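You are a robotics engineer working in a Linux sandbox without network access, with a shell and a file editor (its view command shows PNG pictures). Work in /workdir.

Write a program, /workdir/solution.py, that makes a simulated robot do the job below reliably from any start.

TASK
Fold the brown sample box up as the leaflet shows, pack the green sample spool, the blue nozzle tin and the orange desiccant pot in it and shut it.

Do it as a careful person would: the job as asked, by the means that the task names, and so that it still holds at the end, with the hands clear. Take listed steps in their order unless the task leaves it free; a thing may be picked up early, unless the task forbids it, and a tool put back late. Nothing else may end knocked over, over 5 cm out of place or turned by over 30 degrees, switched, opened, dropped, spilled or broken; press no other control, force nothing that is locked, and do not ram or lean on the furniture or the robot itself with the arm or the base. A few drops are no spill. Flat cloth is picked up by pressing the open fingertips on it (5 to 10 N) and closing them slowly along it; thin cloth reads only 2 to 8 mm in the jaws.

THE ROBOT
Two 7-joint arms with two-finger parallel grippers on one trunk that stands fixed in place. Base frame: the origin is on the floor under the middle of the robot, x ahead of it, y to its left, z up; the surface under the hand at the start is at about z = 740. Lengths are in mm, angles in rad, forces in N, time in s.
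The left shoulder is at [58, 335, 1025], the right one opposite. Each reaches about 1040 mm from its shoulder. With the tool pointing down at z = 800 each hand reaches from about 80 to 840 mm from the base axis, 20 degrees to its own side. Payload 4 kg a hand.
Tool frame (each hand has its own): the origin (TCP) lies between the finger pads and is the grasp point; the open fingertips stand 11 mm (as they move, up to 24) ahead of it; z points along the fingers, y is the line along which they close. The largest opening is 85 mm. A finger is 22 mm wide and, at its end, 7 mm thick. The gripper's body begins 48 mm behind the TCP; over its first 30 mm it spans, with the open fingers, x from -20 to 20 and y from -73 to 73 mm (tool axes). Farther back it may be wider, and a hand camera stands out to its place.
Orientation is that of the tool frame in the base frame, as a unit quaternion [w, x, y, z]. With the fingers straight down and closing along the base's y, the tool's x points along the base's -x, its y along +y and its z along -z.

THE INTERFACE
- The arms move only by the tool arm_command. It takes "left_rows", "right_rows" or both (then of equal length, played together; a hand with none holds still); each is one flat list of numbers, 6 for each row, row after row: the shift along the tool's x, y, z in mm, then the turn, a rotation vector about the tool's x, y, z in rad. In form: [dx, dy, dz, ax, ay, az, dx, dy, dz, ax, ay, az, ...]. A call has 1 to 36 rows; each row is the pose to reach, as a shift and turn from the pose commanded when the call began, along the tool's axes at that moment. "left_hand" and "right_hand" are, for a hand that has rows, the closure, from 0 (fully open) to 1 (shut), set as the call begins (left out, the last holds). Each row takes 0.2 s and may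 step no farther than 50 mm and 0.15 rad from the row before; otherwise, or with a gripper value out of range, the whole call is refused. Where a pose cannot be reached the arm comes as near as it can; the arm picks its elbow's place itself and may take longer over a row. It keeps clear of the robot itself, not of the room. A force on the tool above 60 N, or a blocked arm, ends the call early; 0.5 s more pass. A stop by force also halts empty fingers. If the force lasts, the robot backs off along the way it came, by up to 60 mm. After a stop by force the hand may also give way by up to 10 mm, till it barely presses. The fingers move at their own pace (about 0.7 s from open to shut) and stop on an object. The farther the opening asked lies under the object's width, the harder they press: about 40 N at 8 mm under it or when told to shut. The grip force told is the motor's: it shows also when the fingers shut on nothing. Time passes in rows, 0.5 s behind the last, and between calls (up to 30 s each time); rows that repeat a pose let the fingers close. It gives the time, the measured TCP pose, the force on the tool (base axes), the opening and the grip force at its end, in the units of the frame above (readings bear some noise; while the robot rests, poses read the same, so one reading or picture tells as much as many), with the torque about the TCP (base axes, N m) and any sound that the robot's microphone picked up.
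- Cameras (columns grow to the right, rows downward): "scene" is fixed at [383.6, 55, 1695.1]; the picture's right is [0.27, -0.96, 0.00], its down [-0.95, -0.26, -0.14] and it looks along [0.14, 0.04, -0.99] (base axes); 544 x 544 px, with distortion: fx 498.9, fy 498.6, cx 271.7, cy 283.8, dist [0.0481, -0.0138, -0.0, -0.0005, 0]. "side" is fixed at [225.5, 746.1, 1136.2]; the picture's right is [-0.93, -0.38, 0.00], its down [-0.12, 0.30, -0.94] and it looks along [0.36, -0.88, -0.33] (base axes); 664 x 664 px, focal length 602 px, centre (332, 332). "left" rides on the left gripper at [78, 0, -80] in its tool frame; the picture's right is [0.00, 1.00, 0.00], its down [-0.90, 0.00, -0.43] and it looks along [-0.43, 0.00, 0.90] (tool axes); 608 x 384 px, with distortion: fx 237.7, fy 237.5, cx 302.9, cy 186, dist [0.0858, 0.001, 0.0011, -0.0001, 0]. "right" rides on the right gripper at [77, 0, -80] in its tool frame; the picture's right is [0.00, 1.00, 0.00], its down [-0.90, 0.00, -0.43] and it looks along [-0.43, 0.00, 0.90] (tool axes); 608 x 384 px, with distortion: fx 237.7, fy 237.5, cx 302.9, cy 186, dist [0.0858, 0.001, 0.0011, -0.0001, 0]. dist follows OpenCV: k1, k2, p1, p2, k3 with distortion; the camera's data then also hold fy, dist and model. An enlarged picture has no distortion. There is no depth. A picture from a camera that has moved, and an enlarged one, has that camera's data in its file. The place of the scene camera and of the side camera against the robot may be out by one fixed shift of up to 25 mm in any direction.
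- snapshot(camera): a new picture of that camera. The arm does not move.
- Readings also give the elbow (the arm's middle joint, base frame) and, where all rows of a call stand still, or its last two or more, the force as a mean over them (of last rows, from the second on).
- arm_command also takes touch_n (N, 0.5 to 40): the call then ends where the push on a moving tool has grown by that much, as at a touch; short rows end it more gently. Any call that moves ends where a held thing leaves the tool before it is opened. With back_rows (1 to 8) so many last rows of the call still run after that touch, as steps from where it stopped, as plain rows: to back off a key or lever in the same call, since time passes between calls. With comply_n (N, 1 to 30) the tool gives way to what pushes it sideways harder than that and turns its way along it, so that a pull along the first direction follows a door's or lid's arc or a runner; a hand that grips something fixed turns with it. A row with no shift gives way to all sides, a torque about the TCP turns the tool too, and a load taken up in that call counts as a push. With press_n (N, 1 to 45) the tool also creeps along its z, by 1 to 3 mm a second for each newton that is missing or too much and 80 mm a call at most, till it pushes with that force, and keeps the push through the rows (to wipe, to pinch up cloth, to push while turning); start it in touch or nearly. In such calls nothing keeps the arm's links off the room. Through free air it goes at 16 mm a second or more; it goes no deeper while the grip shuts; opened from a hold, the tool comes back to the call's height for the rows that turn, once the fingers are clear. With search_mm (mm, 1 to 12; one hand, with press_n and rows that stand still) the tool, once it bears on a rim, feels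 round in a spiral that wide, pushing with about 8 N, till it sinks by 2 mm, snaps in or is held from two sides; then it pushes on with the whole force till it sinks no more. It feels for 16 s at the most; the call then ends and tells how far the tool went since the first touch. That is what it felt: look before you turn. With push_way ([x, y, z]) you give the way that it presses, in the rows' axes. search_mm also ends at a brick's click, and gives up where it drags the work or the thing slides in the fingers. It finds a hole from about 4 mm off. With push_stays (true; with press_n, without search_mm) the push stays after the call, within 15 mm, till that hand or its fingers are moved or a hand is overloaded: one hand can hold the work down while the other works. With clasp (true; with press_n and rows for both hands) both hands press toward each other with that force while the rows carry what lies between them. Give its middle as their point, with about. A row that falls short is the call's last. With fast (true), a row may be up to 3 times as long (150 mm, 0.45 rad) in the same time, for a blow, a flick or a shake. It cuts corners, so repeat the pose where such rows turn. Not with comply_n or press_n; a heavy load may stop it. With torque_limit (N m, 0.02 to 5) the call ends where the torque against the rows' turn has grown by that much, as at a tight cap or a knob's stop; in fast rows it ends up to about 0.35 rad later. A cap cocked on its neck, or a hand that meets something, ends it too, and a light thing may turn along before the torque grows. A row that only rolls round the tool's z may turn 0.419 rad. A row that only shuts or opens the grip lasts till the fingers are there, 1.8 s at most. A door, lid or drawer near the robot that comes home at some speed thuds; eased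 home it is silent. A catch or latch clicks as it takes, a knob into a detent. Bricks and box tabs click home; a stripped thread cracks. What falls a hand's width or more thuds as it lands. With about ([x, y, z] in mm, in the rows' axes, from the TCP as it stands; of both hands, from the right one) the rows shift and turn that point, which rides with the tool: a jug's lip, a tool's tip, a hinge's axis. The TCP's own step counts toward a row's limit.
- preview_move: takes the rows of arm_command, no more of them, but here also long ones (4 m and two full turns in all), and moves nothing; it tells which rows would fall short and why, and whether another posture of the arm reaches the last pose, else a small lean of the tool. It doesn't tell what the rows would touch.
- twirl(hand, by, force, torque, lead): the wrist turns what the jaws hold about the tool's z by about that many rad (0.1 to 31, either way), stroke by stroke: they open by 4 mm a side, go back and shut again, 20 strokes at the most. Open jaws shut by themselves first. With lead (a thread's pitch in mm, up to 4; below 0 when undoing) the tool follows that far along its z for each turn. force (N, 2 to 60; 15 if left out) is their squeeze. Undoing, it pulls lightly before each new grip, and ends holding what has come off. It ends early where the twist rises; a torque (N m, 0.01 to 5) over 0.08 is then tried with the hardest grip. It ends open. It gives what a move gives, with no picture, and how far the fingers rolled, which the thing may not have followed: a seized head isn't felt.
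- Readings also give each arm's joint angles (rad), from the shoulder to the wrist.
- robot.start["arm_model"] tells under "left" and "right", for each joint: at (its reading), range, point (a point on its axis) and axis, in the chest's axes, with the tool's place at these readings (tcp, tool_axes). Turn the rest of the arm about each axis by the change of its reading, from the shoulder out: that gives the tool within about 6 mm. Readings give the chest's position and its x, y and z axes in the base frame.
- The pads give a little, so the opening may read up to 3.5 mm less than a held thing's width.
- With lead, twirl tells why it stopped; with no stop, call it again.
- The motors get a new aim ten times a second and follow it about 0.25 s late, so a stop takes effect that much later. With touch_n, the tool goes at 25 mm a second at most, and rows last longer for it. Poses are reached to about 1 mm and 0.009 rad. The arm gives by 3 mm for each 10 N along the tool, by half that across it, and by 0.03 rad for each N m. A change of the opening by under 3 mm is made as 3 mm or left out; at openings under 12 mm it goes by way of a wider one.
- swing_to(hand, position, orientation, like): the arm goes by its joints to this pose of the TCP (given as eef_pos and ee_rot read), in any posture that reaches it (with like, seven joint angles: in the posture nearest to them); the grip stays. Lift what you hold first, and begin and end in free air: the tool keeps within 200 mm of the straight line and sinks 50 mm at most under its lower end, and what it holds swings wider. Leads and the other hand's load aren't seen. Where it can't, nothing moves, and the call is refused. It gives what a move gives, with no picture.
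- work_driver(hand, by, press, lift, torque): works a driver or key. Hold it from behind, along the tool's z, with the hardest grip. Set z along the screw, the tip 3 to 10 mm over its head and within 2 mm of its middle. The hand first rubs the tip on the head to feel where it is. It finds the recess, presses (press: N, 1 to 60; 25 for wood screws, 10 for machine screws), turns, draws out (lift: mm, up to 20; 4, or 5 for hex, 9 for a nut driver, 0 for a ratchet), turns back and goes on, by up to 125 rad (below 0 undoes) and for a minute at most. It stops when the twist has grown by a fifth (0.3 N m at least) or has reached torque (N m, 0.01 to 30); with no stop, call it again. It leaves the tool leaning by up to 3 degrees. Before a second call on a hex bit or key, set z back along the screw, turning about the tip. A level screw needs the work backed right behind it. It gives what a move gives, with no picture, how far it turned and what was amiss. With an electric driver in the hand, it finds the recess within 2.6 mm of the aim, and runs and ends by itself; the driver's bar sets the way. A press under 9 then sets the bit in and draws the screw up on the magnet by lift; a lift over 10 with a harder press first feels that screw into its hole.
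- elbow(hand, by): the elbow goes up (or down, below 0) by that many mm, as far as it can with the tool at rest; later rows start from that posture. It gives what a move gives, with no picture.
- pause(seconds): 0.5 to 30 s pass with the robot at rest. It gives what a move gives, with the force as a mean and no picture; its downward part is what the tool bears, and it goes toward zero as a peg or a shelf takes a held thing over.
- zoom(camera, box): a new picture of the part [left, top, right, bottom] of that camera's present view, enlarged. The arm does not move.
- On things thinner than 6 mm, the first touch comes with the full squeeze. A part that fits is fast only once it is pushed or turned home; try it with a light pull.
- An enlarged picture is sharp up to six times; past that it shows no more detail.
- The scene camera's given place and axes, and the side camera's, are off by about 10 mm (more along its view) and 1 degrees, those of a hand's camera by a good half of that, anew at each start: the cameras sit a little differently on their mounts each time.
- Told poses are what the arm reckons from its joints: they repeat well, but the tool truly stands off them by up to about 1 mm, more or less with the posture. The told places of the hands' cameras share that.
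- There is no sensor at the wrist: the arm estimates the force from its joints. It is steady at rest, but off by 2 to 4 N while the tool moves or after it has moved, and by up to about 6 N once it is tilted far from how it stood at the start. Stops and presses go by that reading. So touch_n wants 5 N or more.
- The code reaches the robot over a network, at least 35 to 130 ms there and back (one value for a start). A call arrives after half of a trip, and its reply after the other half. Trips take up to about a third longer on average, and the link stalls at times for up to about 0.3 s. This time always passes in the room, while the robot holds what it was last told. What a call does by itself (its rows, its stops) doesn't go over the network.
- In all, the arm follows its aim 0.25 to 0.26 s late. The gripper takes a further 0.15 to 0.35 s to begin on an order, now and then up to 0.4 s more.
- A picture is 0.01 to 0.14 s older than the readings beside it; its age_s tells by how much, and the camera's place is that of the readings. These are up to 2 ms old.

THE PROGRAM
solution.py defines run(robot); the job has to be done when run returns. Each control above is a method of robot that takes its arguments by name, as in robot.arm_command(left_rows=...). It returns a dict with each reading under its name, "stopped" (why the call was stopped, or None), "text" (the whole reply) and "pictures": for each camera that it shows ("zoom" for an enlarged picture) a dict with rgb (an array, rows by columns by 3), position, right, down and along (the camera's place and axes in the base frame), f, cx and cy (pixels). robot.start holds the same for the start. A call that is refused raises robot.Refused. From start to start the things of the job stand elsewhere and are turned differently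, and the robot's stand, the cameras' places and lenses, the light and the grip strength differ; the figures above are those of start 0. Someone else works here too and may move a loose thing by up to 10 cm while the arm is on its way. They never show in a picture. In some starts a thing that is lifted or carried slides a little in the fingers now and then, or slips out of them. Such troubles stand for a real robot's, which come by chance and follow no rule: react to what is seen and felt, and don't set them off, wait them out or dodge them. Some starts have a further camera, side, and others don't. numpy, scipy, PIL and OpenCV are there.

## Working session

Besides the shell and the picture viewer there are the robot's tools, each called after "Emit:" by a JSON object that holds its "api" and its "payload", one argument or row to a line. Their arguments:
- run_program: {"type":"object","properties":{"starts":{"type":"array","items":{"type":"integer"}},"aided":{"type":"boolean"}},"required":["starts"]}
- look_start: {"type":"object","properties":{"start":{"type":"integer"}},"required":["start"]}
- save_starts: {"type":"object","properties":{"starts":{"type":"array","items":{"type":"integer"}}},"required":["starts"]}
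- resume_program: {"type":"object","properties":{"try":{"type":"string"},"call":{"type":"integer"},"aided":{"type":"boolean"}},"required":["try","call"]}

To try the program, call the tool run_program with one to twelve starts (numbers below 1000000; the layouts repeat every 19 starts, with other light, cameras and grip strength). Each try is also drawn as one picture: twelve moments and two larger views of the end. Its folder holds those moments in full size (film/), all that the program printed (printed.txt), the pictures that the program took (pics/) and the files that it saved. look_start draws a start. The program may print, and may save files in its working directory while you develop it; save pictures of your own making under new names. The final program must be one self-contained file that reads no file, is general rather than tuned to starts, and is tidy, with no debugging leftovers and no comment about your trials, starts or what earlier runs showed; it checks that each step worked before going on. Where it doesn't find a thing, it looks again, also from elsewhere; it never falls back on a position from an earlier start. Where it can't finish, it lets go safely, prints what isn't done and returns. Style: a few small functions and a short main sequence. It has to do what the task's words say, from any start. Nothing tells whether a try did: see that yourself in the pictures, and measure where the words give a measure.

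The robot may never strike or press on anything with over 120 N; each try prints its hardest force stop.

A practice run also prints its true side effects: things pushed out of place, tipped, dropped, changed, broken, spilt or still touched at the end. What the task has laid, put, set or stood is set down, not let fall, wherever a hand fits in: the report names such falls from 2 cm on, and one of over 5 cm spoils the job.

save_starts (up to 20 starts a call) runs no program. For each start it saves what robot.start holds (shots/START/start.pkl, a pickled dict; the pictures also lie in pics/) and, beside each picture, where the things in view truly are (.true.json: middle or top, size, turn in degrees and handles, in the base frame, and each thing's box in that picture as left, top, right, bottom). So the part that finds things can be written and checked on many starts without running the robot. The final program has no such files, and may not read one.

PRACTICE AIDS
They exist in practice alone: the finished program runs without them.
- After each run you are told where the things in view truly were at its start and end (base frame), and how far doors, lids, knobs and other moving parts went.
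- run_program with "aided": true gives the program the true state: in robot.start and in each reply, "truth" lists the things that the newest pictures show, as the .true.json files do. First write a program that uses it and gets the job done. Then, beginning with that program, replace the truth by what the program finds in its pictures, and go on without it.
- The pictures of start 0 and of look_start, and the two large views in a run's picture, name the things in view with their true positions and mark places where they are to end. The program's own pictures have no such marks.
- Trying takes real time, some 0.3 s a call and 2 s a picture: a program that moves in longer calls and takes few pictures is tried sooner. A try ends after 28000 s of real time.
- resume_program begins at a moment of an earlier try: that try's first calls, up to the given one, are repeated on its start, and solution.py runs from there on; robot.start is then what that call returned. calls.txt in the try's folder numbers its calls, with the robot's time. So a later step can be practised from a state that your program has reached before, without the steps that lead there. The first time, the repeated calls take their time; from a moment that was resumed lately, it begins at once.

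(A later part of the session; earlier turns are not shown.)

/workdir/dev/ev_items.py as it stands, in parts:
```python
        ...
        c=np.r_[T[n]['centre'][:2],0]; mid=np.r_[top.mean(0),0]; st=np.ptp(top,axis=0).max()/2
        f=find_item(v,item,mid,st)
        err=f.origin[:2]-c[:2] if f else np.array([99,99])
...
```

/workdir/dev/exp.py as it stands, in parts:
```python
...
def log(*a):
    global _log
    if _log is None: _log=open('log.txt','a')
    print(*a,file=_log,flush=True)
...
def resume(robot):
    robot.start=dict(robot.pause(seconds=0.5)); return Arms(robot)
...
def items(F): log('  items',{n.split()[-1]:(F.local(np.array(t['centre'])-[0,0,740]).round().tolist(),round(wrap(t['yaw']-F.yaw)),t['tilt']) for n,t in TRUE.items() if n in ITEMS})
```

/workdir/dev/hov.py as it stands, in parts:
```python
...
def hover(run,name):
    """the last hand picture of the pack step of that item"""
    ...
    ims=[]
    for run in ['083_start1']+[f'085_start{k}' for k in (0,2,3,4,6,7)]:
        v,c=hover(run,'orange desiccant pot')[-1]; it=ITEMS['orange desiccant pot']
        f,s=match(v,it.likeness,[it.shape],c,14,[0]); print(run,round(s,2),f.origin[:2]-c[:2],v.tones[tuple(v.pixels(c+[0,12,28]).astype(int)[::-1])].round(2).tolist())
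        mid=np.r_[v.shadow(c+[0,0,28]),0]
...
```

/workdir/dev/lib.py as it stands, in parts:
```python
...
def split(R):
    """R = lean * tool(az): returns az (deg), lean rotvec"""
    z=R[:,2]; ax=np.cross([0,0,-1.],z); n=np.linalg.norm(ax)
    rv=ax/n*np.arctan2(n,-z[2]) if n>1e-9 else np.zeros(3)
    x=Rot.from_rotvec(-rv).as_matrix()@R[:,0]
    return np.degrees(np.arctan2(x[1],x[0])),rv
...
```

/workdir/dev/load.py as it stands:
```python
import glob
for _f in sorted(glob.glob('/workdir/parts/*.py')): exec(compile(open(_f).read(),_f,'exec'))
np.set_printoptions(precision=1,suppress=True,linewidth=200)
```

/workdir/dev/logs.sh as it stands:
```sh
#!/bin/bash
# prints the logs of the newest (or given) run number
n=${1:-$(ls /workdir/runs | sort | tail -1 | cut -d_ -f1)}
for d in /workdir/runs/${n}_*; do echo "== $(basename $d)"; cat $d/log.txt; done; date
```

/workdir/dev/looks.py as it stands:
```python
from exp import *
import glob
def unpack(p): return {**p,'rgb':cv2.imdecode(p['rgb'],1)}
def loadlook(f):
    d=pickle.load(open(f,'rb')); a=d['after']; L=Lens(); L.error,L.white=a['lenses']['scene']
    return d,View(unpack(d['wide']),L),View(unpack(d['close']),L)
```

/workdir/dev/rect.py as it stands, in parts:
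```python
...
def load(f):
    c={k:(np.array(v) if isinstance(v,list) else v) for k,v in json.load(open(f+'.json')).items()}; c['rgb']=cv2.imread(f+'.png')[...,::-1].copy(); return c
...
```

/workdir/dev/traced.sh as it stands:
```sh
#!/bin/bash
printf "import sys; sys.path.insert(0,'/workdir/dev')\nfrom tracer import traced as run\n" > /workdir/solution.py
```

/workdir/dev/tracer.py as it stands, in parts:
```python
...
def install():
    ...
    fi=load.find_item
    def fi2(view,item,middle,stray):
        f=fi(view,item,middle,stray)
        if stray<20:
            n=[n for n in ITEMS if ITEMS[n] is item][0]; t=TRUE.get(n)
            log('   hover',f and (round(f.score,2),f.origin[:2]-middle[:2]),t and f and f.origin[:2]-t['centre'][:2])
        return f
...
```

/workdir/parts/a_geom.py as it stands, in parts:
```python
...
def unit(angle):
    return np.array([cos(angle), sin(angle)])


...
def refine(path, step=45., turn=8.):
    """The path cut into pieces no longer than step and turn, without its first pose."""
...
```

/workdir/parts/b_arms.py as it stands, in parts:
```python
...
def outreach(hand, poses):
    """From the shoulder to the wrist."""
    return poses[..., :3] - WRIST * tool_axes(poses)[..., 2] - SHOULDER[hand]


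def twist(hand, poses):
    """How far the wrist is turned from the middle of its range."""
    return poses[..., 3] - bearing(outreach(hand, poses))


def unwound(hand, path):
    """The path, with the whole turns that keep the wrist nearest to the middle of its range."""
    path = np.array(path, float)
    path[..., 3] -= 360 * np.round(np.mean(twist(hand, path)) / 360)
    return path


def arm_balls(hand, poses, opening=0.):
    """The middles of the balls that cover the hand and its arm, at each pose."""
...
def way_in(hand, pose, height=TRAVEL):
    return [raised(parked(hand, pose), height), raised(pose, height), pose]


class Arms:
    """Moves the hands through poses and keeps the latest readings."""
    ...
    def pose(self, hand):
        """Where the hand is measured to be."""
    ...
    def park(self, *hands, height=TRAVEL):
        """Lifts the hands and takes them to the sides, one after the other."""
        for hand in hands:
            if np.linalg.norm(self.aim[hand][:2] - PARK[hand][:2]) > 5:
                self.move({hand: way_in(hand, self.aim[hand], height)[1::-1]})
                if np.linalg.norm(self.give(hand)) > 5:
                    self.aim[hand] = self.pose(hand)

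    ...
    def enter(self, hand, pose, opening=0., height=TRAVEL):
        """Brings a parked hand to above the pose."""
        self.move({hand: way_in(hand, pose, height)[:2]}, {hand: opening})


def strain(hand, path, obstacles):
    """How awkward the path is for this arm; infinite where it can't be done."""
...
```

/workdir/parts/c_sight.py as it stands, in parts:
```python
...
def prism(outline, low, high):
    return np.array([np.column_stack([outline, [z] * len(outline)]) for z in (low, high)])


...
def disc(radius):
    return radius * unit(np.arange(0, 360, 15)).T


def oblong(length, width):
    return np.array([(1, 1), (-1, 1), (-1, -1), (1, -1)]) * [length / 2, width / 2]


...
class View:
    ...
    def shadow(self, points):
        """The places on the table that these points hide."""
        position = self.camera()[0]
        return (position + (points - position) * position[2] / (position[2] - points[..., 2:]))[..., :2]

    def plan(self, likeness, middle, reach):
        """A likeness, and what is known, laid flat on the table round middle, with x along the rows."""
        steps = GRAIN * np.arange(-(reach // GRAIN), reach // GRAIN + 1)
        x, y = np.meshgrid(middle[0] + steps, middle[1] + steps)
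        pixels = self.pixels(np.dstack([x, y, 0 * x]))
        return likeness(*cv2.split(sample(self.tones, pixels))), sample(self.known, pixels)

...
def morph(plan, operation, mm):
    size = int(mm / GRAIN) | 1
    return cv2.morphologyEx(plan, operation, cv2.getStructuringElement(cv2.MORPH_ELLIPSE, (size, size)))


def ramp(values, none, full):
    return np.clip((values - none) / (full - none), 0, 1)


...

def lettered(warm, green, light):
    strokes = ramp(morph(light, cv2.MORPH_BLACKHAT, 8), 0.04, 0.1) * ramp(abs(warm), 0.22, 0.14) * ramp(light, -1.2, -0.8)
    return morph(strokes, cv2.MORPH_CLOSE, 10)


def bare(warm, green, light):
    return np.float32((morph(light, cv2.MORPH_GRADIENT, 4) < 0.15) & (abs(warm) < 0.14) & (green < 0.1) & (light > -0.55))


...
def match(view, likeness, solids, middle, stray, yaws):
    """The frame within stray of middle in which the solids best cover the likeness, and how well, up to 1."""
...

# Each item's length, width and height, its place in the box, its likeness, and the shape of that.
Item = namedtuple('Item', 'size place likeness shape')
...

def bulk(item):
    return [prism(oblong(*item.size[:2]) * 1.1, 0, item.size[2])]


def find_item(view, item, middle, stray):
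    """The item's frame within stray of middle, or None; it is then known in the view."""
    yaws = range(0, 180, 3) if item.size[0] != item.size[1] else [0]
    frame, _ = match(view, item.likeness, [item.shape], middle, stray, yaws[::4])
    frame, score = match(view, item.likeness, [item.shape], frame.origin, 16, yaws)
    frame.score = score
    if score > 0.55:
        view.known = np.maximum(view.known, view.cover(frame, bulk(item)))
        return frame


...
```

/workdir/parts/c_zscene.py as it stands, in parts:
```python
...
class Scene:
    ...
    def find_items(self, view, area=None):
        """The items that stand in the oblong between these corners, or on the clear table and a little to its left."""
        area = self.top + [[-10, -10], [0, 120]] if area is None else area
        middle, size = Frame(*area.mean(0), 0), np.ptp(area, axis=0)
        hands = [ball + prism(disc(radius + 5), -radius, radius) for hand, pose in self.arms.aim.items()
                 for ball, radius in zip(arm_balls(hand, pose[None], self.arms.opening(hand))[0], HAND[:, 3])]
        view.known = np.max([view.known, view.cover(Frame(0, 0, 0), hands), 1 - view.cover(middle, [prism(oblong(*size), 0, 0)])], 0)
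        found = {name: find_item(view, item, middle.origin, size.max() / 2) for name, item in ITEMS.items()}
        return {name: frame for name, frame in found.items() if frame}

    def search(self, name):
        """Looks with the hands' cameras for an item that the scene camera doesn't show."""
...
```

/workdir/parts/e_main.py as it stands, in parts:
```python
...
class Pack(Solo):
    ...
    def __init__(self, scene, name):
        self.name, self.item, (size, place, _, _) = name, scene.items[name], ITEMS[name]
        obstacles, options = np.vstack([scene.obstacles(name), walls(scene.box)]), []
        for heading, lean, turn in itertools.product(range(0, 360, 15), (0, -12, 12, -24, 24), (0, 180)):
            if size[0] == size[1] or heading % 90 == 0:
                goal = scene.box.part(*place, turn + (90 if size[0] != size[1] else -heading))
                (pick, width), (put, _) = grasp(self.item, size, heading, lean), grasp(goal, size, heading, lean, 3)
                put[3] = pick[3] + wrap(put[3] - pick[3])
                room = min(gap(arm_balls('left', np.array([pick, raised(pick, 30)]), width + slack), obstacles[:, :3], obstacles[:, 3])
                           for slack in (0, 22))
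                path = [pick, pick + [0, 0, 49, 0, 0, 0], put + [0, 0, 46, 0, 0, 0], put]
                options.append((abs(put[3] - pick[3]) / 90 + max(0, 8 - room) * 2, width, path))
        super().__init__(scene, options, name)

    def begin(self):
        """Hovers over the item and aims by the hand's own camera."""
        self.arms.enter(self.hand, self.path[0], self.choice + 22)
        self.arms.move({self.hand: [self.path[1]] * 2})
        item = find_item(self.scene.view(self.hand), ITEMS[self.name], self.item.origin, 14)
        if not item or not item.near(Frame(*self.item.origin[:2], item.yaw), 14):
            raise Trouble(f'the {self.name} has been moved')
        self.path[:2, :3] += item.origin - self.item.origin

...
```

View /tmp/a.png

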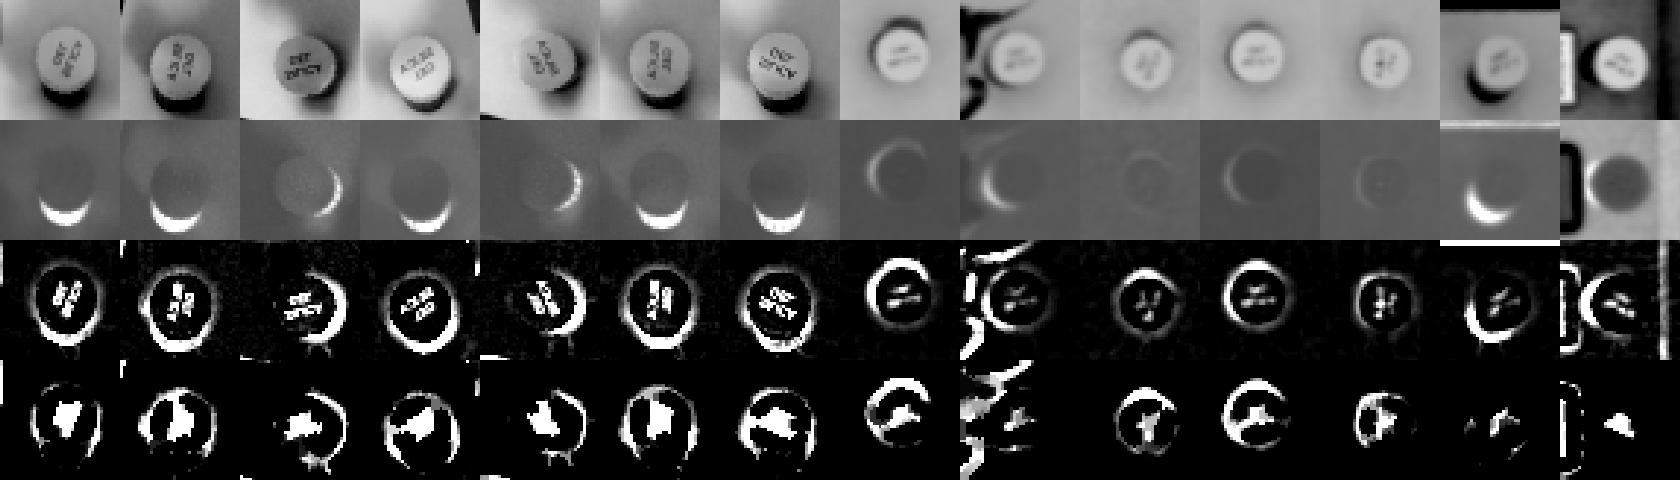

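```bash
cd /workdir && python3 - <<'E'
p='parts/c_sight.py'; s=open(p).read()
a=s.index('def lettered('); b=s.index('def bare(')
s=s[:a]+'''def strokes(warm, green, light):
    return ramp(morph(light, cv2.MORPH_BLACKHAT, 8), 0.03, 0.08) * ramp(abs(warm), 0.22, 0.14)


def words(warm, green, light):
    blots = morph(morph(strokes(warm, green, light), cv2.MORPH_CLOSE, 6), cv2.MORPH_OPEN, 10)
    return morph(blots, cv2.MORPH_DILATE, 14)


def white(warm, green, light):
    """Small bright faces with something written on them."""
    bright = ramp(morph(morph(light, cv2.MORPH_CLOSE, 8), cv2.MORPH_TOPHAT, 46), 0.03, 0.11) * ramp(light, -0.9, -0.6)
    return bright * ramp(abs(warm), 0.22, 0.14) * morph(strokes(warm, green, light), cv2.MORPH_DILATE, 30)


'''+s[b:]
a=s.index("# Each item's length"); b=s.index('def bulk(')
s=s[:a]+'''# Each item's length, width and height, its place in the box, its likeness from afar and in a hand's shade, and its shape.
Item = namedtuple('Item', 'size place far near shape')
ITEMS = {'blue nozzle tin': Item((59, 39, 20), (10, 10), blue, blue, prism(oblong(58, 38), 10, 20)),
         'green sample spool': Item((56, 56, 24), (-46, 10), black, black, prism(disc(28), 0, 24)),
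         'orange desiccant pot': Item((35, 35, 28), (56, 10), white, words, prism(disc(17), 28, 28))}


'''+s[b:]
s=s.replace("def find_item(view, item, middle, stray):","def find_item(view, item, likeness, middle, stray):").replace("item.likeness","likeness")
open(p,'w').write(s)
E
sed -i 's/find_item(view, item, middle.origin, size.max() \/ 2)/find_item(view, item, item.far, middle.origin, size.max() \/ 2)/' parts/c_zscene.py
sed -i 's/find_item(self.scene.view(self.hand), ITEMS\[self.name\], self.item.origin, 14)/find_item(self.scene.view(self.hand), ITEMS[self.name], ITEMS[self.name].near, self.item.origin, 14)/; s/(size, place, _, _) = name, scene.items\[name\], ITEMS\[name\]/(size, place, *_) = name, scene.items[name], ITEMS[name]/' parts/e_main.py
sed -i 's/def fi2(view,item,middle,stray)/def fi2(view,item,lk,middle,stray)/; s/f=fi(view,item,middle,stray)/f=fi(view,item,lk,middle,stray)/' dev/tracer.py
sed -i 's/it.likeness/it.near/g' dev/hov.py; sed -i 's/find_item(v,item,mid,st)/find_item(v,item,item.far,mid,st)/; s/item.likeness/item.far/' dev/ev_items.py
cd dev; python3 hov.py | cut -c1-30; python3 ev_items.py | tail -12
```

```text
083_start1 0.42 [ 0. -6.] [0.0
085_start0 0.46 [-2. -6.] [0.0
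085_start2 0.38 [ 2. 12.] [0.0
085_start3 0.38 [-4. -4.] [0.0
085_start4 0.47 [ 2. -6.] [0.0
085_start6 0.44 [-4. -8.] [0.0
085_start7 0.4 [-6. -8.] [0.03
blue nozzle tin score min/med 0.0 0.92 err med/90 2.2 4.6 false max 0.37
  low [('s20', 0), ('s33', 0), ('084_start1/look319', 0), ('085_start0/look354', 0), ('085_start6/look324', 0), ('085_start7/look344', 0)]
  err [('s20', 140), ('s33', 140), ('084_start1/look319', 140), ('085_start0/look354', 140), ('085_start6/look324', 140), ('085_start7/look344', 140)]
  false [('s20', 0.37), ('s33', 0.19), ('s13', 0.08)] [('085_start0/look276', 0.01), ('085_start0/look253', 0.01), ('083_start1/look134', 0.01)]
green sample spool score min/med 0.0 0.9 err med/90 2.0 133.0 false max 0.78
  low [('s3', 0), ('s14', 0), ('084_start1/look319', 0), ('085_start0/look354', 0), ('085_start6/look324', 0), ('085_start7/look344', 0)]
  err [('s15', 505), ('s7', 502), ('s19', 480), ('s0', 455), ('s10', 445), ('s32', 216)]
  false [('s25', 0.78), ('s9', 0.74), ('s6', 0.72)] [('085_start0/look211', 0.5), ('085_start0/look198', 0.49), ('085_start0/look150', 0.36)]
orange desiccant pot score min/med 0.0 0.87 err med/90 2.5 4.6 false max 0.68
  low [('084_start1/look319', 0), ('085_start0/look354', 0), ('085_start6/look324', 0), ('085_start7/look344', 0), ('s30', 0.64), ('s11', 0.75)]
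  err [('084_start1/look319', 140), ('085_start0/look354', 140), ('085_start6/look324', 140), ('085_start7/look344', 140), ('s4', 9), ('s33', 8)]
  false [('s27', 0.68), ('s31', 0.65), ('s30', 0.64)] [('085_start0/look072', 0.56), ('085_start0/look172', 0.53), ('085_start0/look022', 0.53)]
```

```bash
cd /workdir/dev && cat > /tmp/t.py <<'E'
import sys; sys.path.insert(0,'/workdir/dev')
from hov import *
n='orange desiccant pot'
V=[hover(run,n)[-1] for run in ['083_start1']+[f'085_start{k}' for k in (0,2,3,4,6,7)]]
CL,GR,BH=cv2.MORPH_CLOSE,cv2.MORPH_GRADIENT,cv2.MORPH_BLACKHAT
opts={'A':(lambda w,g,l:morph(ramp(morph(l,GR,4),.07,.14),CL,18),prism(disc(19),0,28)),
'A2':(lambda w,g,l:morph(ramp(morph(l,GR,4),.1,.2),CL,22),prism(disc(18.5),5,28)),
'B':(lambda w,g,l:morph(ramp(morph(l,BH,6),.03,.08),CL,22),prism(disc(18.5),5,28)),
'B2':(lambda w,g,l:morph(np.maximum(ramp(morph(l,BH,6),.06,.12),ramp(w,.3,.5)),CL,26),prism(disc(17),8,28)),
'C':(lambda w,g,l:morph(ramp(morph(l,BH,4),.05,.1)*ramp(morph(w,cv2.MORPH_DILATE,10),.3,.2),CL,8),prism(disc(10),28,28)),
'C2':(lambda w,g,l:morph(ramp(morph(l,BH,6),.08,.14)*ramp(morph(w,cv2.MORPH_DILATE,10),.3,.2),CL,10),prism(disc(9),28,28)),
}
g=lambda a:cv2.resize(np.uint8(np.clip(a,0,1)*255)[...,None].repeat(3,2),(120,120),interpolation=0)
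rows=[]
for k,(f,sh) in opts.items():
    o=[];ims=[]
    for v,c in V:
        fr,s=match(v,f,[sh],c,14,[0]); o.append(f'{s:.2f}{(fr.origin[:2]-c[:2]).astype(int)}'); ims.append(g(v.plan(f,np.r_[v.shadow(c+[0,0,28]),0],40)[0]))
    print(k,*o); rows.append(np.hstack(ims))
cv2.imwrite('/tmp/a.png',np.vstack(rows))
E
python3 /tmp/t.py
```

```text
A 0.63[4 0] 0.68[0 6] 0.47[4 2] 0.68[2 6] 0.56[6 0] 0.60[0 2] 0.69[-2  4]
A2 0.73[4 2] 0.77[0 6] 0.55[4 4] 0.75[2 6] 0.64[8 4] 0.68[-2  2] 0.77[0 6]
B 0.64[4 0] 0.68[0 4] 0.68[6 4] 0.70[0 4] 0.58[6 2] 0.66[0 0] 0.74[0 2]
B2 0.55[4 4] 0.64[-2 10] 0.68[6 4] 0.67[ 2 12] 0.57[8 2] 0.57[0 6] 0.67[0 6]
C 0.49[ 6 -2] 0.51[0 2] 0.49[0 4] 0.46[-2  2] 0.42[4 0] 0.51[-2 -2] 0.52[-2  4]
C2 0.53[ 6 -2] 0.53[-2  2] 0.53[2 6] 0.48[-2  2] 0.47[ 0 -2] 0.59[-2  0] 0.58[-2  4]
```

View /tmp/a.png

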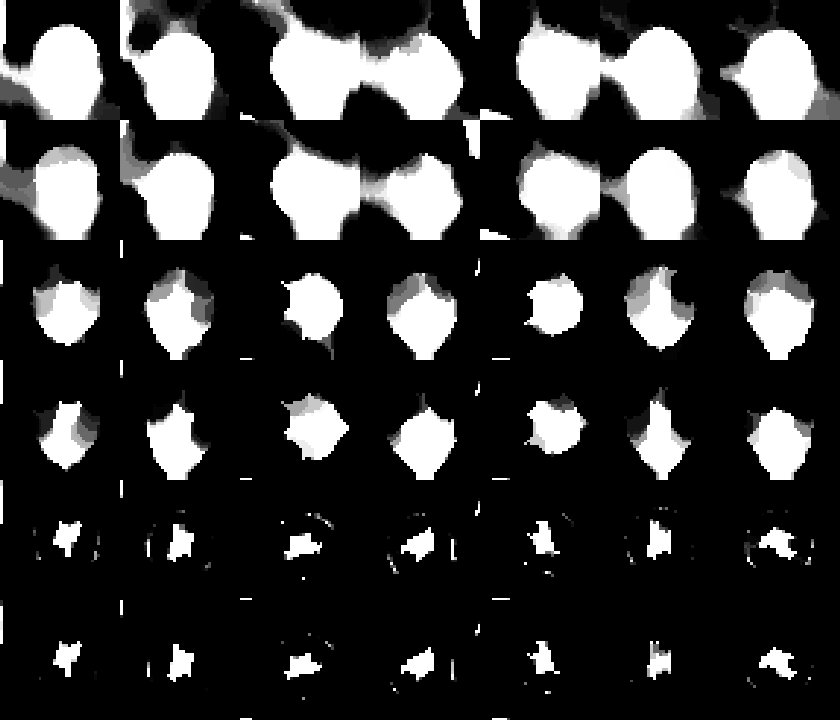

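```bash
cd /workdir/dev && python3 - <<'E'
s=open('/tmp/t.py').read()
a=s.index("opts={"); b=s.index("g=lambda a")
s=s[:a]+'''def mk(lo,hi,op,di):
    def f(w,g,l):
        x=morph(ramp(morph(l,BH,4),lo,hi)*ramp(morph(w,cv2.MORPH_DILATE,10),.3,.2),CL,8)
        return morph(morph(x,cv2.MORPH_OPEN,op),cv2.MORPH_DILATE,di)
    return f,prism(disc(17),28,28)
opts={str(a):mk(*a) for a in [(.05,.1,6,18),(.05,.1,6,22),(.04,.08,6,22),(.04,.08,8,22),(.04,.08,6,26)]}
'''+s[b:]
open('/tmp/t.py','w').write(s)
E
python3 /tmp/t.py
```

```text
(0.05, 0.1, 6, 18) 0.64[ 6 -2] 0.63[0 2] 0.66[0 4] 0.62[-4  4] 0.58[ 2 -4] 0.65[-4 -2] 0.68[-2  4]
(0.05, 0.1, 6, 22) 0.80[ 6 -4] 0.78[-2  2] 0.82[0 6] 0.74[-2  4] 0.75[ 2 -2] 0.81[-2  0] 0.81[-2  4]
(0.04, 0.08, 6, 22) 0.81[ 6 -2] 0.79[-2  2] 0.81[0 6] 0.73[-2  2] 0.75[ 2 -2] 0.82[-2  0] 0.79[-2  4]
(0.04, 0.08, 8, 22) 0.74[ 4 -4] 0.78[0 2] 0.73[2 2] 0.65[0 0] 0.64[ 2 -4] 0.78[-2 -2] 0.72[-4  0]
(0.04, 0.08, 6, 26) 0.84[ 6 -2] 0.82[0 0] 0.83[0 4] 0.78[0 4] 0.90[2 0] 0.89[-2  0] 0.81[-2  2]
```

```bash
cd /workdir && python3 - <<'E'
p='parts/c_sight.py'; s=open(p).read()
a=s.index('def strokes('); b=s.index('def bare(')
s=s[:a]+'''def white(warm, green, light):
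    """Small bright faces with something written on them."""
    face = morph(light, cv2.MORPH_CLOSE, 8)
    bright = ramp(morph(face, cv2.MORPH_TOPHAT, 46), 0.03, 0.11) * ramp(light, -0.9, -0.6) * ramp(abs(warm), 0.22, 0.14)
    return bright * morph(ramp(face - light, 0.03, 0.08), cv2.MORPH_DILATE, 30)


def lettered(warm, green, light):
    strokes = ramp(morph(light, cv2.MORPH_BLACKHAT, 4), 0.04, 0.08) * ramp(morph(warm, cv2.MORPH_DILATE, 10), 0.3, 0.2)
    return morph(morph(morph(strokes, cv2.MORPH_CLOSE, 8), cv2.MORPH_OPEN, 6), cv2.MORPH_DILATE, 26)


'''+s[b:]
s=s.replace("white, words, prism","white, lettered, prism")
open(p,'w').write(s)
E
cat > solution.py <<'E'
import sys; sys.path.insert(0,'/workdir/dev')
from exp import *
def run(robot):
    A=Arms(robot); A.park(*HANDS); rng=np.random.default_rng(0); out=[]
    for k in range(260):
        hh,wh=HANDS if k%2 else HANDS[::-1]; sg=1 if hh=='left' else -1
        lean=lambda:rng.choice([0,0,10,20,35])*unit(rng.uniform(0,360))
        hold=unwound(hh,np.r_[rng.uniform(380,620),rng.uniform(-120,170)*sg,5,rng.uniform(0,360),lean()])
        a=rng.uniform(-190,10)*sg; hd=rng.uniform(0,360); ln=lean(); z=rng.choice([5,40,95])
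        line=unwound(wh,[np.r_[hold[:2]+r*unit(a),z,hd,ln] for r in np.arange(270,50,-10.)])
        if not np.isfinite(strain(hh,hold[None],np.array([[9e3,0,0,1]]))+strain(wh,line,np.array([[9e3,0,0,1]]))): continue
        w1=refine(np.array([A.aim[hh],*way_in(hh,hold)]),500,70); w2=refine(np.array([A.aim[wh],*way_in(wh,line[0])[:2]]),500,70)
        n=len(w1)+len(w2)
        if n+len(line)>36: continue
        P1=np.vstack([w1]+[hold]*(len(w2)+len(line))); P2=np.vstack([A.aim[wh]]*len(w1)+[w2,line])
        try: t=robot.preview_move(**{hh+'_rows':A.rows(hh,P1),wh+'_rows':A.rows(wh,P2)})['text']
        except robot.Refused as e: log(e); continue
        out.append((hh,wh,hold,line,n,t))
    pickle.dump(out,open('prev.pkl','wb'))
E
```

```text
(no output)
```

Emit:
{"api": "run_program", "payload": {
  "starts": [1],
  "aided": true
}}

```text
start 1: the program ran to its end; ended at 14 s after 146 calls; force stops 0; side effects: none; picture: runs/086_start1/film.png
truly, at the start (base frame, mm): brown sample box middle [498.0, 44.0, 741.0], turned -94.0 degrees; green sample spool middle [534.0, 223.0, 752.0], turned 136.0 degrees; brown sample box inside top [499.0, 44.0, 743.0], turned -94.0 degrees; blue nozzle tin middle [514.0, -198.0, 750.0], turned -149.0 degrees; orange desiccant pot middle [360.0, -187.0, 754.0], turned -66.0 degrees; brown sample box left side middle [506.0, 156.0, 741.0], turned to 0.0 degrees (shut 90.0, open 0.0); brown sample box left back ear middle [595.0, 149.0, 741.0], turned to 0.0 degrees (shut 90.0, open 0.0); brown sample box left front ear middle [415.0, 163.0, 741.0], turned to -0.0 degrees (shut 90.0, open 0.0); brown sample box right side middle [489.0, -68.0, 741.0], turned to 0.0 degrees (shut 90.0, open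 0.0); brown sample box right back ear middle [578.0, -74.0, 741.0], turned to 0.0 degrees (shut 90.0, open 0.0); brown sample box right front ear middle [398.0, -60.0, 741.0], turned to -0.0 degrees (shut 90.0, open 0.0); brown sample box front wall middle [408.0, 51.0, 741.0], turned to -0.0 degrees (shut 90.0, open 0.0); brown sample box back wall middle [587.0, 37.0, 741.0], turned to -0.0 degrees (shut 90.0, open 0.0); brown sample box left lid wing middle [682.0, 132.0, 741.0], turned to 0.0 degrees (shut 90.0, open 0.0); brown sample box wall top middle [384.0, 53.0, 741.0], turned to -0.0 degrees (shut 90.0, open 0.0); brown sample box inner wall middle [361.0, 55.0, 741.0], turned to 0.0 degrees (shut 90.0, open 0.0)
truly, at the end (base frame, mm): brown sample box middle [498.0, 44.0, 741.0], turned -94.0 degrees; green sample spool middle [534.0, 223.0, 752.0], turned 136.0 degrees; brown sample box inside top [499.0, 44.0, 743.0], turned -94.0 degrees; blue nozzle tin middle [514.0, -198.0, 750.0], turned -149.0 degrees; orange desiccant pot middle [360.0, -187.0, 754.0], turned -66.0 degrees; yellow cloth middle [563.0, 529.0, 758.0], its own corners [[491.0, 599.0, 743.0], [561.0, 522.0, 743.0], [688.0, 484.0, 743.0], [494.0, 516.0, 743.0]], 25% lying open; brown sample box left front ear middle [415.0, 163.0, 741.0], turned to -0.0 degrees (shut 90.0, open 0.0); brown sample box left side middle [506.0, 156.0, 741.0], turned to 0.0 degrees (shut 90.0, open 0.0); planet carrier middle [619.0, -546.0, 758.0], turned -81.0 degrees; ring gear middle [579.0, -672.0, 754.0], turned -108.0 degrees; brown sample box right front ear middle [398.0, -60.0, 741.0], turned to -0.0 degrees (shut 90.0, open 0.0); brown sample box inner wall middle [361.0, 55.0, 741.0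], turned to 0.0 degrees (shut 90.0, open 0.0); brown sample box wall top middle [384.0, 53.0, 741.0], turned to -0.0 degrees (shut 90.0, open 0.0); brown sample box left back ear middle [595.0, 149.0, 741.0], turned to 0.0 degrees (shut 90.0, open 0.0); brown sample box front wall middle [408.0, 51.0, 741.0], turned to -0.0 degrees (shut 90.0, open 0.0); brown sample box right side middle [489.0, -68.0, 741.0], turned to 0.0 degrees (shut 90.0, open 0.0)
truly, parts that move: brown sample box left side turns from 90 (shut) to 0 (open) degrees: 0 at the start, 0 to 0 on the way, 0 at the end; brown sample box left back ear turns from 90 (shut) to 0 (open) degrees: 0 at the start, 0 to 0 on the way, 0 at the end; brown sample box left front ear turns from 90 (shut) to 0 (open) degrees: -0 at the start, -0 to -0 on the way, -0 at the end; brown sample box right side turns from 90 (shut) to 0 (open) degrees: 0 at the start, 0 to 0 on the way, 0 at the end; brown sample box right back ear turns from 90 (shut) to 0 (open) degrees: 0 at the start, 0 to 0 on the way, 0 at the end; brown sample box right front ear turns from 90 (shut) to 0 (open) degrees: -0 at the start, -0 to -0 on the way, -0 at the end; brown sample box front wall turns from 90 (shut) to 0 (open) degrees: -0 at the start, -0 to -0 on the way, -0 at the end; brown sample box back wall turns from 90 (shut) to 0 (open) degrees: -0 at the start, -0 to -0 on the way, -0 at the end
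```

```bash
cd /workdir/dev && cat > /tmp/t.py <<'E'
import sys; sys.path.insert(0,'/workdir/dev')
from exp import *
out=pickle.load(open(glob.glob('/workdir/runs/086*/prev.pkl')[0],'rb')); print(len(out)); print(out[1][-1][:600])
D=[]
for hh,wh,hold,line,n,t in out:
    m=re.search(r'(\w+) hand would fall short: row (\d+).*?\(row \d+: ([^;]*);',t)
    if not m or m[1]!=wh or int(m[2])<=n+1 or 'other arm' not in m[3]: continue
    i=int(m[2])-1-n; p=(line[i]+line[i-1])/2
    a,b=arm_balls(wh,p[None])[0],arm_balls(hh,hold[None])[0]
    d=np.linalg.norm(a[:,None]-b,axis=2)-RADII[:,None]-RADII; j=np.unravel_index(d.argmin(),d.shape); D.append((d,j))
    
print(len(D),len(HAND),len(RADII))
print(sorted((round(d.min()),*sorted(map(int,j))) for d,j in D))
pickle.dump(D,open('/tmp/D.pkl','wb'))
E
python3 /tmp/t.py
```

```text
144
left hand would fall short: row 17, 18, 19, 20, 21, 22, 23, 24, 25, 26, 27, 28 (row 17: the arm would meet the other arm; short by 5.0 mm and 0.0 rad; another posture of the arm reaches the last pose)
51 26 34
[(-36, 6, 13), (-36, 16, 18), (-36, 16, 19), (-36, 16, 19), (-35, 6, 18), (-35, 6, 23), (-35, 13, 18), (-34, 6, 18), (-31, 5, 20), (-29, 13, 13), (-28, 16, 20), (-27, 6, 16), (-27, 13, 20), (-25, 13, 20), (-24, 24, 27), (-22, 12, 18), (-21, 4, 5), (-21, 5, 20), (-21, 13, 18), (-19, 6, 15), (-19, 6, 15), (-19, 15, 16), (-18, 5, 16), (-18, 13, 16), (-17, 13, 16), (-17, 13, 24), (-15, 16, 19), (-14, 16, 21), (-14, 24, 27), (-13, 5, 6), (-13, 5, 20), (-12, 5, 20), (-11, 13, 19), (-11, 16, 21), (-11, 25, 26), (-9, 16, 21), (-8, 13, 14), (-7, 16, 21), (-6, 13, 21), (-6, 22, 25), (-4, 25, 30), (-3, 16, 21), (-2, 16, 21), (-1, 15, 16), (-1, 15, 20), (2, 6, 23), (4, 23, 25), (6, 25, 25), (11, 24, 25), (17, 25, 25), (19, 25, 25)]
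```

```bash
cd /workdir/dev && cat > /tmp/t.py <<'E'
import sys; sys.path.insert(0,'/workdir/dev')
from exp import *
def dd(wh,p,hh,hold):
    a,b=arm_balls(wh,p[None])[0],arm_balls(hh,hold[None])[0]
    d=np.linalg.norm(a[:,None]-b,axis=2)-RADII[:,None]-RADII; j=np.unravel_index(d.argmin(),d.shape); return round(d.min()),*map(int,j),round(d[23:,23:].min())
print(dd('right',np.array([356,134,95,180,0,0.]),'left',np.array([540,170,2,-90,0,0.])),[dd('right',np.array([356,y,95,180,0,0.]),'left',np.array([540,170,2,-90,0,0.])) for y in (115,100)])
out=pickle.load(open(glob.glob('/workdir/runs/086*/prev.pkl')[0],'rb'))
F=[];OK=[];other=[]
for hh,wh,hold,line,n,t in out:
    m=re.search(r'(\w+) hand would fall short: row (\d+).*?\(row \d+: ([^;]*); short by ([\d.]+)',t)
    if m and 'other arm' not in m[3]: other.append(m[3][:30]); continue
    last=len(line) if not m else int(m[2])-1-n
    if last>0: OK.append(min(dd(wh,p,hh,hold)[3] for p in line[:last]))
    if m and last==0: F.append((dd(wh,line[0],hh,hold),m[4]))
print(sorted(OK)); print(F); print(other)
E
python3 /tmp/t.py; grep -n "" ../runs/085_start3/calls.txt | tail -4; ls ../runs/085_start3/film
```

```text
(51, 25, 29, 51) [(64, 25, 28, 64), (74, 25, 28, 74)]
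[-21, -15, -11, -10, -9, -9, -7, -4, -1, 0, 2, 2, 2, 2, 2, 2, 3, 3, 3, 4, 4, 6, 8, 9, 9, 9, 9, 10, 11, 11, 11, 13, 14, 16, 18, 20, 20, 22, 24, 24, 29, 32, 32, 32, 35, 36, 37, 39, 40, 41, 42, 43, 43, 47, 49, 58, 63, 71, 77, 78, 79, 94, 105, 109, 114, 117, 120, 123, 137, 137, 139, 155, 213, 276]
[]
['joint 6, 7 at its end (1 is at', 'joint 6, 7 at its end (1 is at', 'joint 6, 7 at its end (1 is at', 'joint 6, 7 at its end (1 is at', 'joint 6, 7 at its end (1 is at', 'joint 6, 7 at its end (1 is at', 'joint 6, 7 at its end (1 is at', 'joint 6, 7 at its end (1 is at', 'joint 6, 7 at its end (1 is at', 'joint 6, 7 at its end (1 is at', 'joint 6, 7 at its end (1 is at', 'joint 6, 7 at its end (1 is at', 'joint 6, 7 at its end (1 is at', 'joint 6, 7 at its end (1 is at', 'joint 6, 7 at its end (1 is at', 'joint 6, 7 at its end (1 is at', 'joint 6, 7 at its end (1 is at', 'joint 6, 7 at its end (1 is at', 'joint 6, 7 at its end (1 is at', 'joint 6, 7 at its end (1 is at', 'joint 6, 7 at its end (1 is at', 'joint 6, 7 at its end (1 is at', 'joint 6, 7 at its end (1 is at', 'joint 6, 7 at its end (1 is at', 'joint 6, 7 at its end (1 is at', 'joint 6, 7 at its end (1 is at', 'joint 6, 7 at its end (1 is at', 'joint 6, 7 at its end (1 is at', 'joint 6, 7 at its end (1 is at', 'joint 6, 7 at its end (1 is at', 'joint 6, 7 at its end (1 is at', 'joint 6, 7 at its end (1 is at', 'joint 6, 7 at its end (1 is at', 'joint 6, 7 at its end (1 is at', 'joint 6, 7 at its end (1 is at', 'joint 6, 7 at its end (1 is at', 'joint 6, 7 at its end (1 is at', 'joint 6, 7 at its end (1 is at', 'joint 6, 7 at its end (1 is at', 'joint 6, 7 at its end (1 is at', 'joint 6, 7 at its end (1 is at', 'joint 6, 7 at its end (1 is at', 'joint 6, 7 at its end (1 is at', 'joint 6, 7 at its end (1 is at', 'joint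 6, 7 at its end (1 is at', 'joint 6, 7 at its end (1 is at', 'joint 6, 7 at its end (1 is at', 'joint 6, 7 at its end (1 is at', 'joint 6, 7 at its end (1 is at', 'joint 6, 7 at its end (1 is at', 'joint 6, 7 at its end (1 is at', 'joint 6, 7 at its end (1 is at', 'joint 6, 7 at its end (1 is at', 'joint 6, 7 at its end (1 is at', 'joint 6, 7 at its end (1 is at', 'joint 6, 7 at its end (1 is at', 'joint 6, 7 at its end (1 is at', 'joint 6, 7 at its end (1 is at', 'joint 6, 7 at its end (1 is at', 'joint 6, 7 at its end (1 is at', 'joint 6, 7 at its end (1 is at', 'joint 6, 7 at its end (1 is at', 'joint 6, 7 at its end (1 is at', 'joint 6, 7 at its end (1 is at', 'joint 6, 7 at its end (1 is at', 'joint 6, 7 at its end (1 is at', 'joint 6, 7 at its end (1 is at']
230:230 434.9 s arm_command
231:231 441.5 s pause
232:232 443.8 s arm_command
233:233 445.5 s arm_command
00_0s.png
01_35s.png
02_70s.png
03_96s.png
04_130s.png
05_164s.png
06_223s.png
07_282s.png
08_348s.png
09_382s.png
10_409s.png
11_446s.png
```

View /workdir/runs/085_start3/film.png

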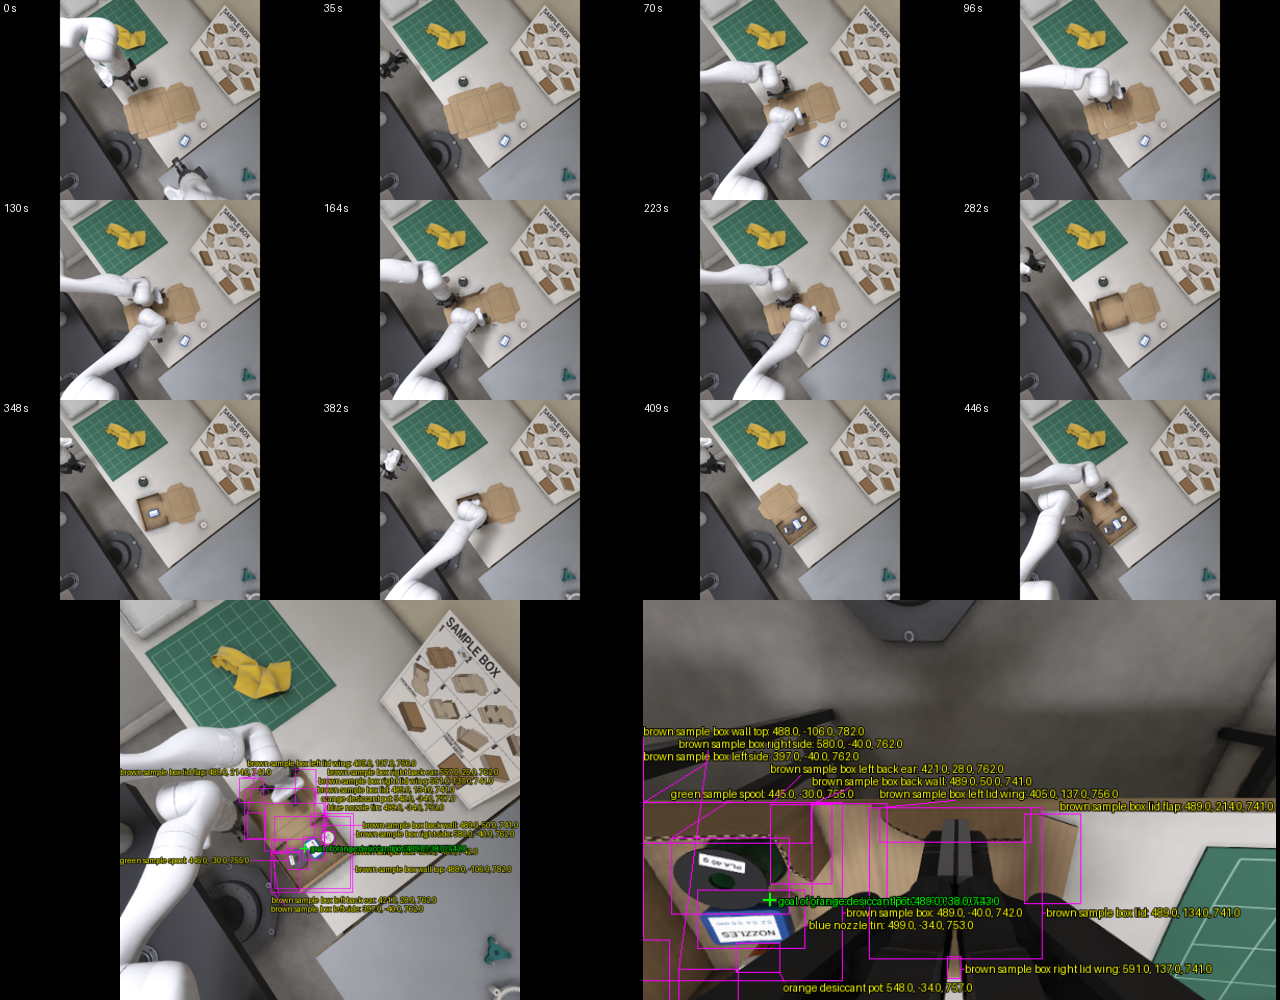

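```bash
cd /workdir && cat > solution.py <<'E'
import sys; sys.path.insert(0,'/workdir/dev')
from exp import *
def elb(A,tag):
    for h in HANDS:
        p=A.pose(h); b=arm_balls(h,p[None])[0]
        log(tag,h,p.round(),'tw',round(twist(h,p)),'model',b[32].round(),'true',(np.array(A.reading[h+'_elbow'])-[0,0,740]).round())
def run(robot):
    A=resume(robot); elb(A,'now')
    a,b=[arm_balls(h,A.pose(h)[None])[0] for h in HANDS]; d=np.linalg.norm(a[:,None]-b,axis=2)-RADII[:,None]-RADII; log(d.min(),np.unravel_index(d.argmin(),d.shape))
    A.park('left'); elb(A,'p'); A.park('right'); elb(A,'p')
    for hd in (-90,0,90,-170):
        A.enter('left',np.array([540,170,95,hd,0,0.])); elb(A,'in'); A.park('left')
    elb(A,'p')
E
```

```text
(no output)
```

Emit:
{"api": "resume_program", "payload": {
  "try": "085_start3",
  "call": 233,
  "aided": true
}}

```text
start 3: the program ran to its end; ended at 483 s after 12 calls; force stops 0; side effects: none; picture: runs/087_start3/film.png
truly, at the start (base frame, mm): brown sample box middle [520.0, 39.0, 741.0], turned -109.0 degrees; green sample spool middle [582.0, 217.0, 752.0], turned 147.0 degrees; brown sample box inside top [521.0, 38.0, 743.0], turned -109.0 degrees; blue nozzle tin middle [568.0, -202.0, 750.0], turned -158.0 degrees; orange desiccant pot middle [705.0, -194.0, 754.0], turned 147.0 degrees; brown sample box left front ear middle [469.0, 174.0, 741.0], turned to -0.0 degrees (shut 90.0, open 0.0); brown sample box left side middle [556.0, 145.0, 741.0], turned to 0.0 degrees (shut 90.0, open 0.0); brown sample box front wall middle [435.0, 67.0, 741.0], turned to -0.0 degrees (shut 90.0, open 0.0); brown sample box left back ear middle [640.0, 116.0, 741.0], turned to 0.0 degrees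 (shut 90.0, open 0.0); brown sample box wall top middle [412.0, 75.0, 741.0], turned to -0.0 degrees (shut 90.0, open 0.0); brown sample box inner wall middle [390.0, 83.0, 741.0], turned to -0.0 degrees (shut 90.0, open 0.0); brown sample box back wall middle [605.0, 10.0, 741.0], turned to -0.0 degrees (shut 90.0, open 0.0); brown sample box left lid wing middle [720.0, 78.0, 741.0], turned to 0.0 degrees (shut 90.0, open 0.0); brown sample box right back ear middle [568.0, -96.0, 741.0], turned to 0.0 degrees (shut 90.0, open 0.0); brown sample box right front ear middle [397.0, -38.0, 741.0], turned to -0.0 degrees (shut 90.0, open 0.0); brown sample box right side middle [484.0, -68.0, 741.0], turned to 0.0 degrees (shut 90.0, open 0.0)
truly, at the end (base frame, mm): brown sample box middle [488.0, -40.0, 741.0], turned 0.0 degrees; green sample spool middle [445.0, -30.0, 755.0], turned -111.0 degrees; brown sample box inside top [488.0, -38.0, 743.0], turned 0.0 degrees; blue nozzle tin middle [498.0, -34.0, 753.0], turned -92.0 degrees; orange desiccant pot middle [547.0, -33.0, 757.0], turned -109.0 degrees; brown sample box lid flap middle [488.0, 215.0, 742.0], turned to 0.3 degrees (shut 90.0, open 0.0); brown sample box left lid wing middle [404.0, 137.0, 757.0], turned to 100.7 degrees (shut 90.0, open 0.0); brown sample box left front ear middle [422.0, -106.0, 762.0], turned to 89.5 degrees (shut 90.0, open 0.0); brown sample box lid middle [488.0, 135.0, 742.0], turned to 0.0 degrees (shut 90.0, open 0.0); brown sample box wall top middle [488.0, -106.0, 782.0], turned to 91.8 degrees (shut 90.0, open 0.0); brown sample box front wall middle [488.0, -109.0, 762.0], turned to 89.3 degrees (shut 90.0, open 0.0); brown sample box inner wall middle [488.0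, -102.0, 762.0], turned to 87.2 degrees (shut 90.0, open 0.0); yellow cloth middle [662.0, 529.0, 758.0], its own corners [[591.0, 600.0, 743.0], [661.0, 522.0, 743.0], [787.0, 484.0, 743.0], [594.0, 516.0, 743.0]], 25% lying open; brown sample box right front ear middle [554.0, -105.0, 762.0], turned to 89.5 degrees (shut 90.0, open 0.0); brown sample box left side middle [397.0, -40.0, 762.0], turned to 89.9 degrees (shut 90.0, open 0.0); brown sample box right lid wing middle [590.0, 137.0, 742.0], turned to 0.3 degrees (shut 90.0, open 0.0)
truly, parts that move: brown sample box left front ear turns from 90 (shut) to 0 (open) degrees: -0 at the start, -58.2 to 143.5 on the way, 89.5 at the end; brown sample box left side turns from 90 (shut) to 0 (open) degrees: 0 at the start, 0 to 154.3 on the way, 89.9 at the end; brown sample box front wall turns from 90 (shut) to 0 (open) degrees: -0 at the start, -0.2 to 90.7 on the way, 89.3 at the end; brown sample box left back ear turns from 90 (shut) to 0 (open) degrees: 0 at the start, -58.1 to 144.7 on the way, 84.1 at the end; brown sample box wall top turns from 90 (shut) to 0 (open) degrees: -0 at the start, -0.1 to 98.2 on the way, 91.8 at the end; brown sample box inner wall turns from 90 (shut) to 0 (open) degrees: -0 at the start, -0.1 to 108.5 on the way, 87.2 at the end; brown sample box back wall turns from 90 (shut) to 0 (open) degrees: -0 at the start, -0.7 to 0.3 on the way, 0 at the end; brown sample box left lid wing turns from 90 (shut) to 0 (open) degrees: 0 at the start, -3 to 170.6 on the way, 100.7 at the end
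```

```bash
cd /workdir && dev/logs.sh
```

```text
== 087_start3
now left [535. 169.   2. -91.  -1.   0.] tw -71 model [361. 288. 573.] true [339. 221. 580.]
now right [378. 135.  74. 179.  -0.   0.] tw 123 model [ 295. -125.  562.] true [246. -93. 578.]
32.854656602734906 (np.int64(28), np.int64(25))
p left [348. 401. 157. -48.   1.  -0.] tw -61 model [115. 404. 696.] true [129. 328. 700.]
p right [378. 136.  73. 179.  -0.   0.] tw 123 model [ 296. -125.  562.] true [246. -93. 578.]
p left [348. 401. 157. -48.   1.  -0.] tw -61 model [115. 404. 696.] true [129. 328. 700.]
p right [ 351. -400.  168.   92.    0.    0.] tw 105 model [ 104. -440.  690.] true [ 120. -326.  701.]
in left [540. 170.  94. -90.   0.  -0.] tw -71 model [322. 298. 611.] true [300. 236. 617.]
in right [ 351. -401.  169.   92.    0.   -0.] tw 105 model [ 103. -441.  690.] true [ 120. -327.  701.]
in left [542. 170.  93.   0.   0.  -0.] tw 19 model [300. 237. 615.] true [293. 209. 614.]
in right [ 351. -401.  169.   92.    0.   -0.] tw 105 model [ 103. -441.  690.] true [ 120. -327.  701.]
in left [540. 172.  95.  90.  -0.  -0.] tw 109 model [280. 175. 605.] true [282. 180. 609.]
in right [ 351. -400.  169.   92.    0.   -0.] tw 105 model [ 103. -441.  690.] true [ 120. -326.  701.]
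in left [ 541.  172.   95. -170.    0.   -0.] tw -151 model [344. 351. 593.] true [306. 258. 618.]
in right [ 352. -400.  169.   92.    0.   -0.] tw 105 model [ 103. -441.  690.] true [ 121. -326.  701.]
p left [ 350.  401.  171. -116.    0.   -0.] tw -128 model [ 99. 460. 685.] true [114. 335. 702.]
p right [ 352. -400.  169.   92.    0.   -0.] tw 105 model [ 103. -440.  690.] true [ 121. -326.  701.]
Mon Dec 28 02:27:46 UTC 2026
```

```bash
cd /workdir/dev && cat > /tmp/t.py <<'E'
import sys; sys.path.insert(0,'/workdir/dev')
from exp import *
seen=set()
for l in open('/workdir/runs/087_start3/log.txt'):
    m=re.match(r'\w+ (\w+) \[(.*?)\] tw (\S+) model.*true \[(.*?)\]',l)
    if m and m[3] not in seen:
        seen.add(m[3]); h=m[1]; p=np.array(m[2].split(),float); e=np.array(m[4].split(),float)-SHOULDER[h]
        out=outreach(h,p); al=out/np.linalg.norm(out); side=np.cross([0,0,1],al); side/=np.linalg.norm(side)
        print(h,p[:3],m[3],round(np.degrees(np.arctan2(e@side,e@np.cross(al,side)))))
E
python3 /tmp/t.py
```

```text
left [535. 169.   2.] -71 -3
right [378. 135.  74.] 123 -5
left [348. 401. 157.] -61 -4
right [ 351. -400.  168.] 105 4
left [542. 170.  93.] 19 -10
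left [540. 172.  95.] 109 -17
left [541. 172.  95.] -151 1
left [350. 401. 171.] -128 -2
```

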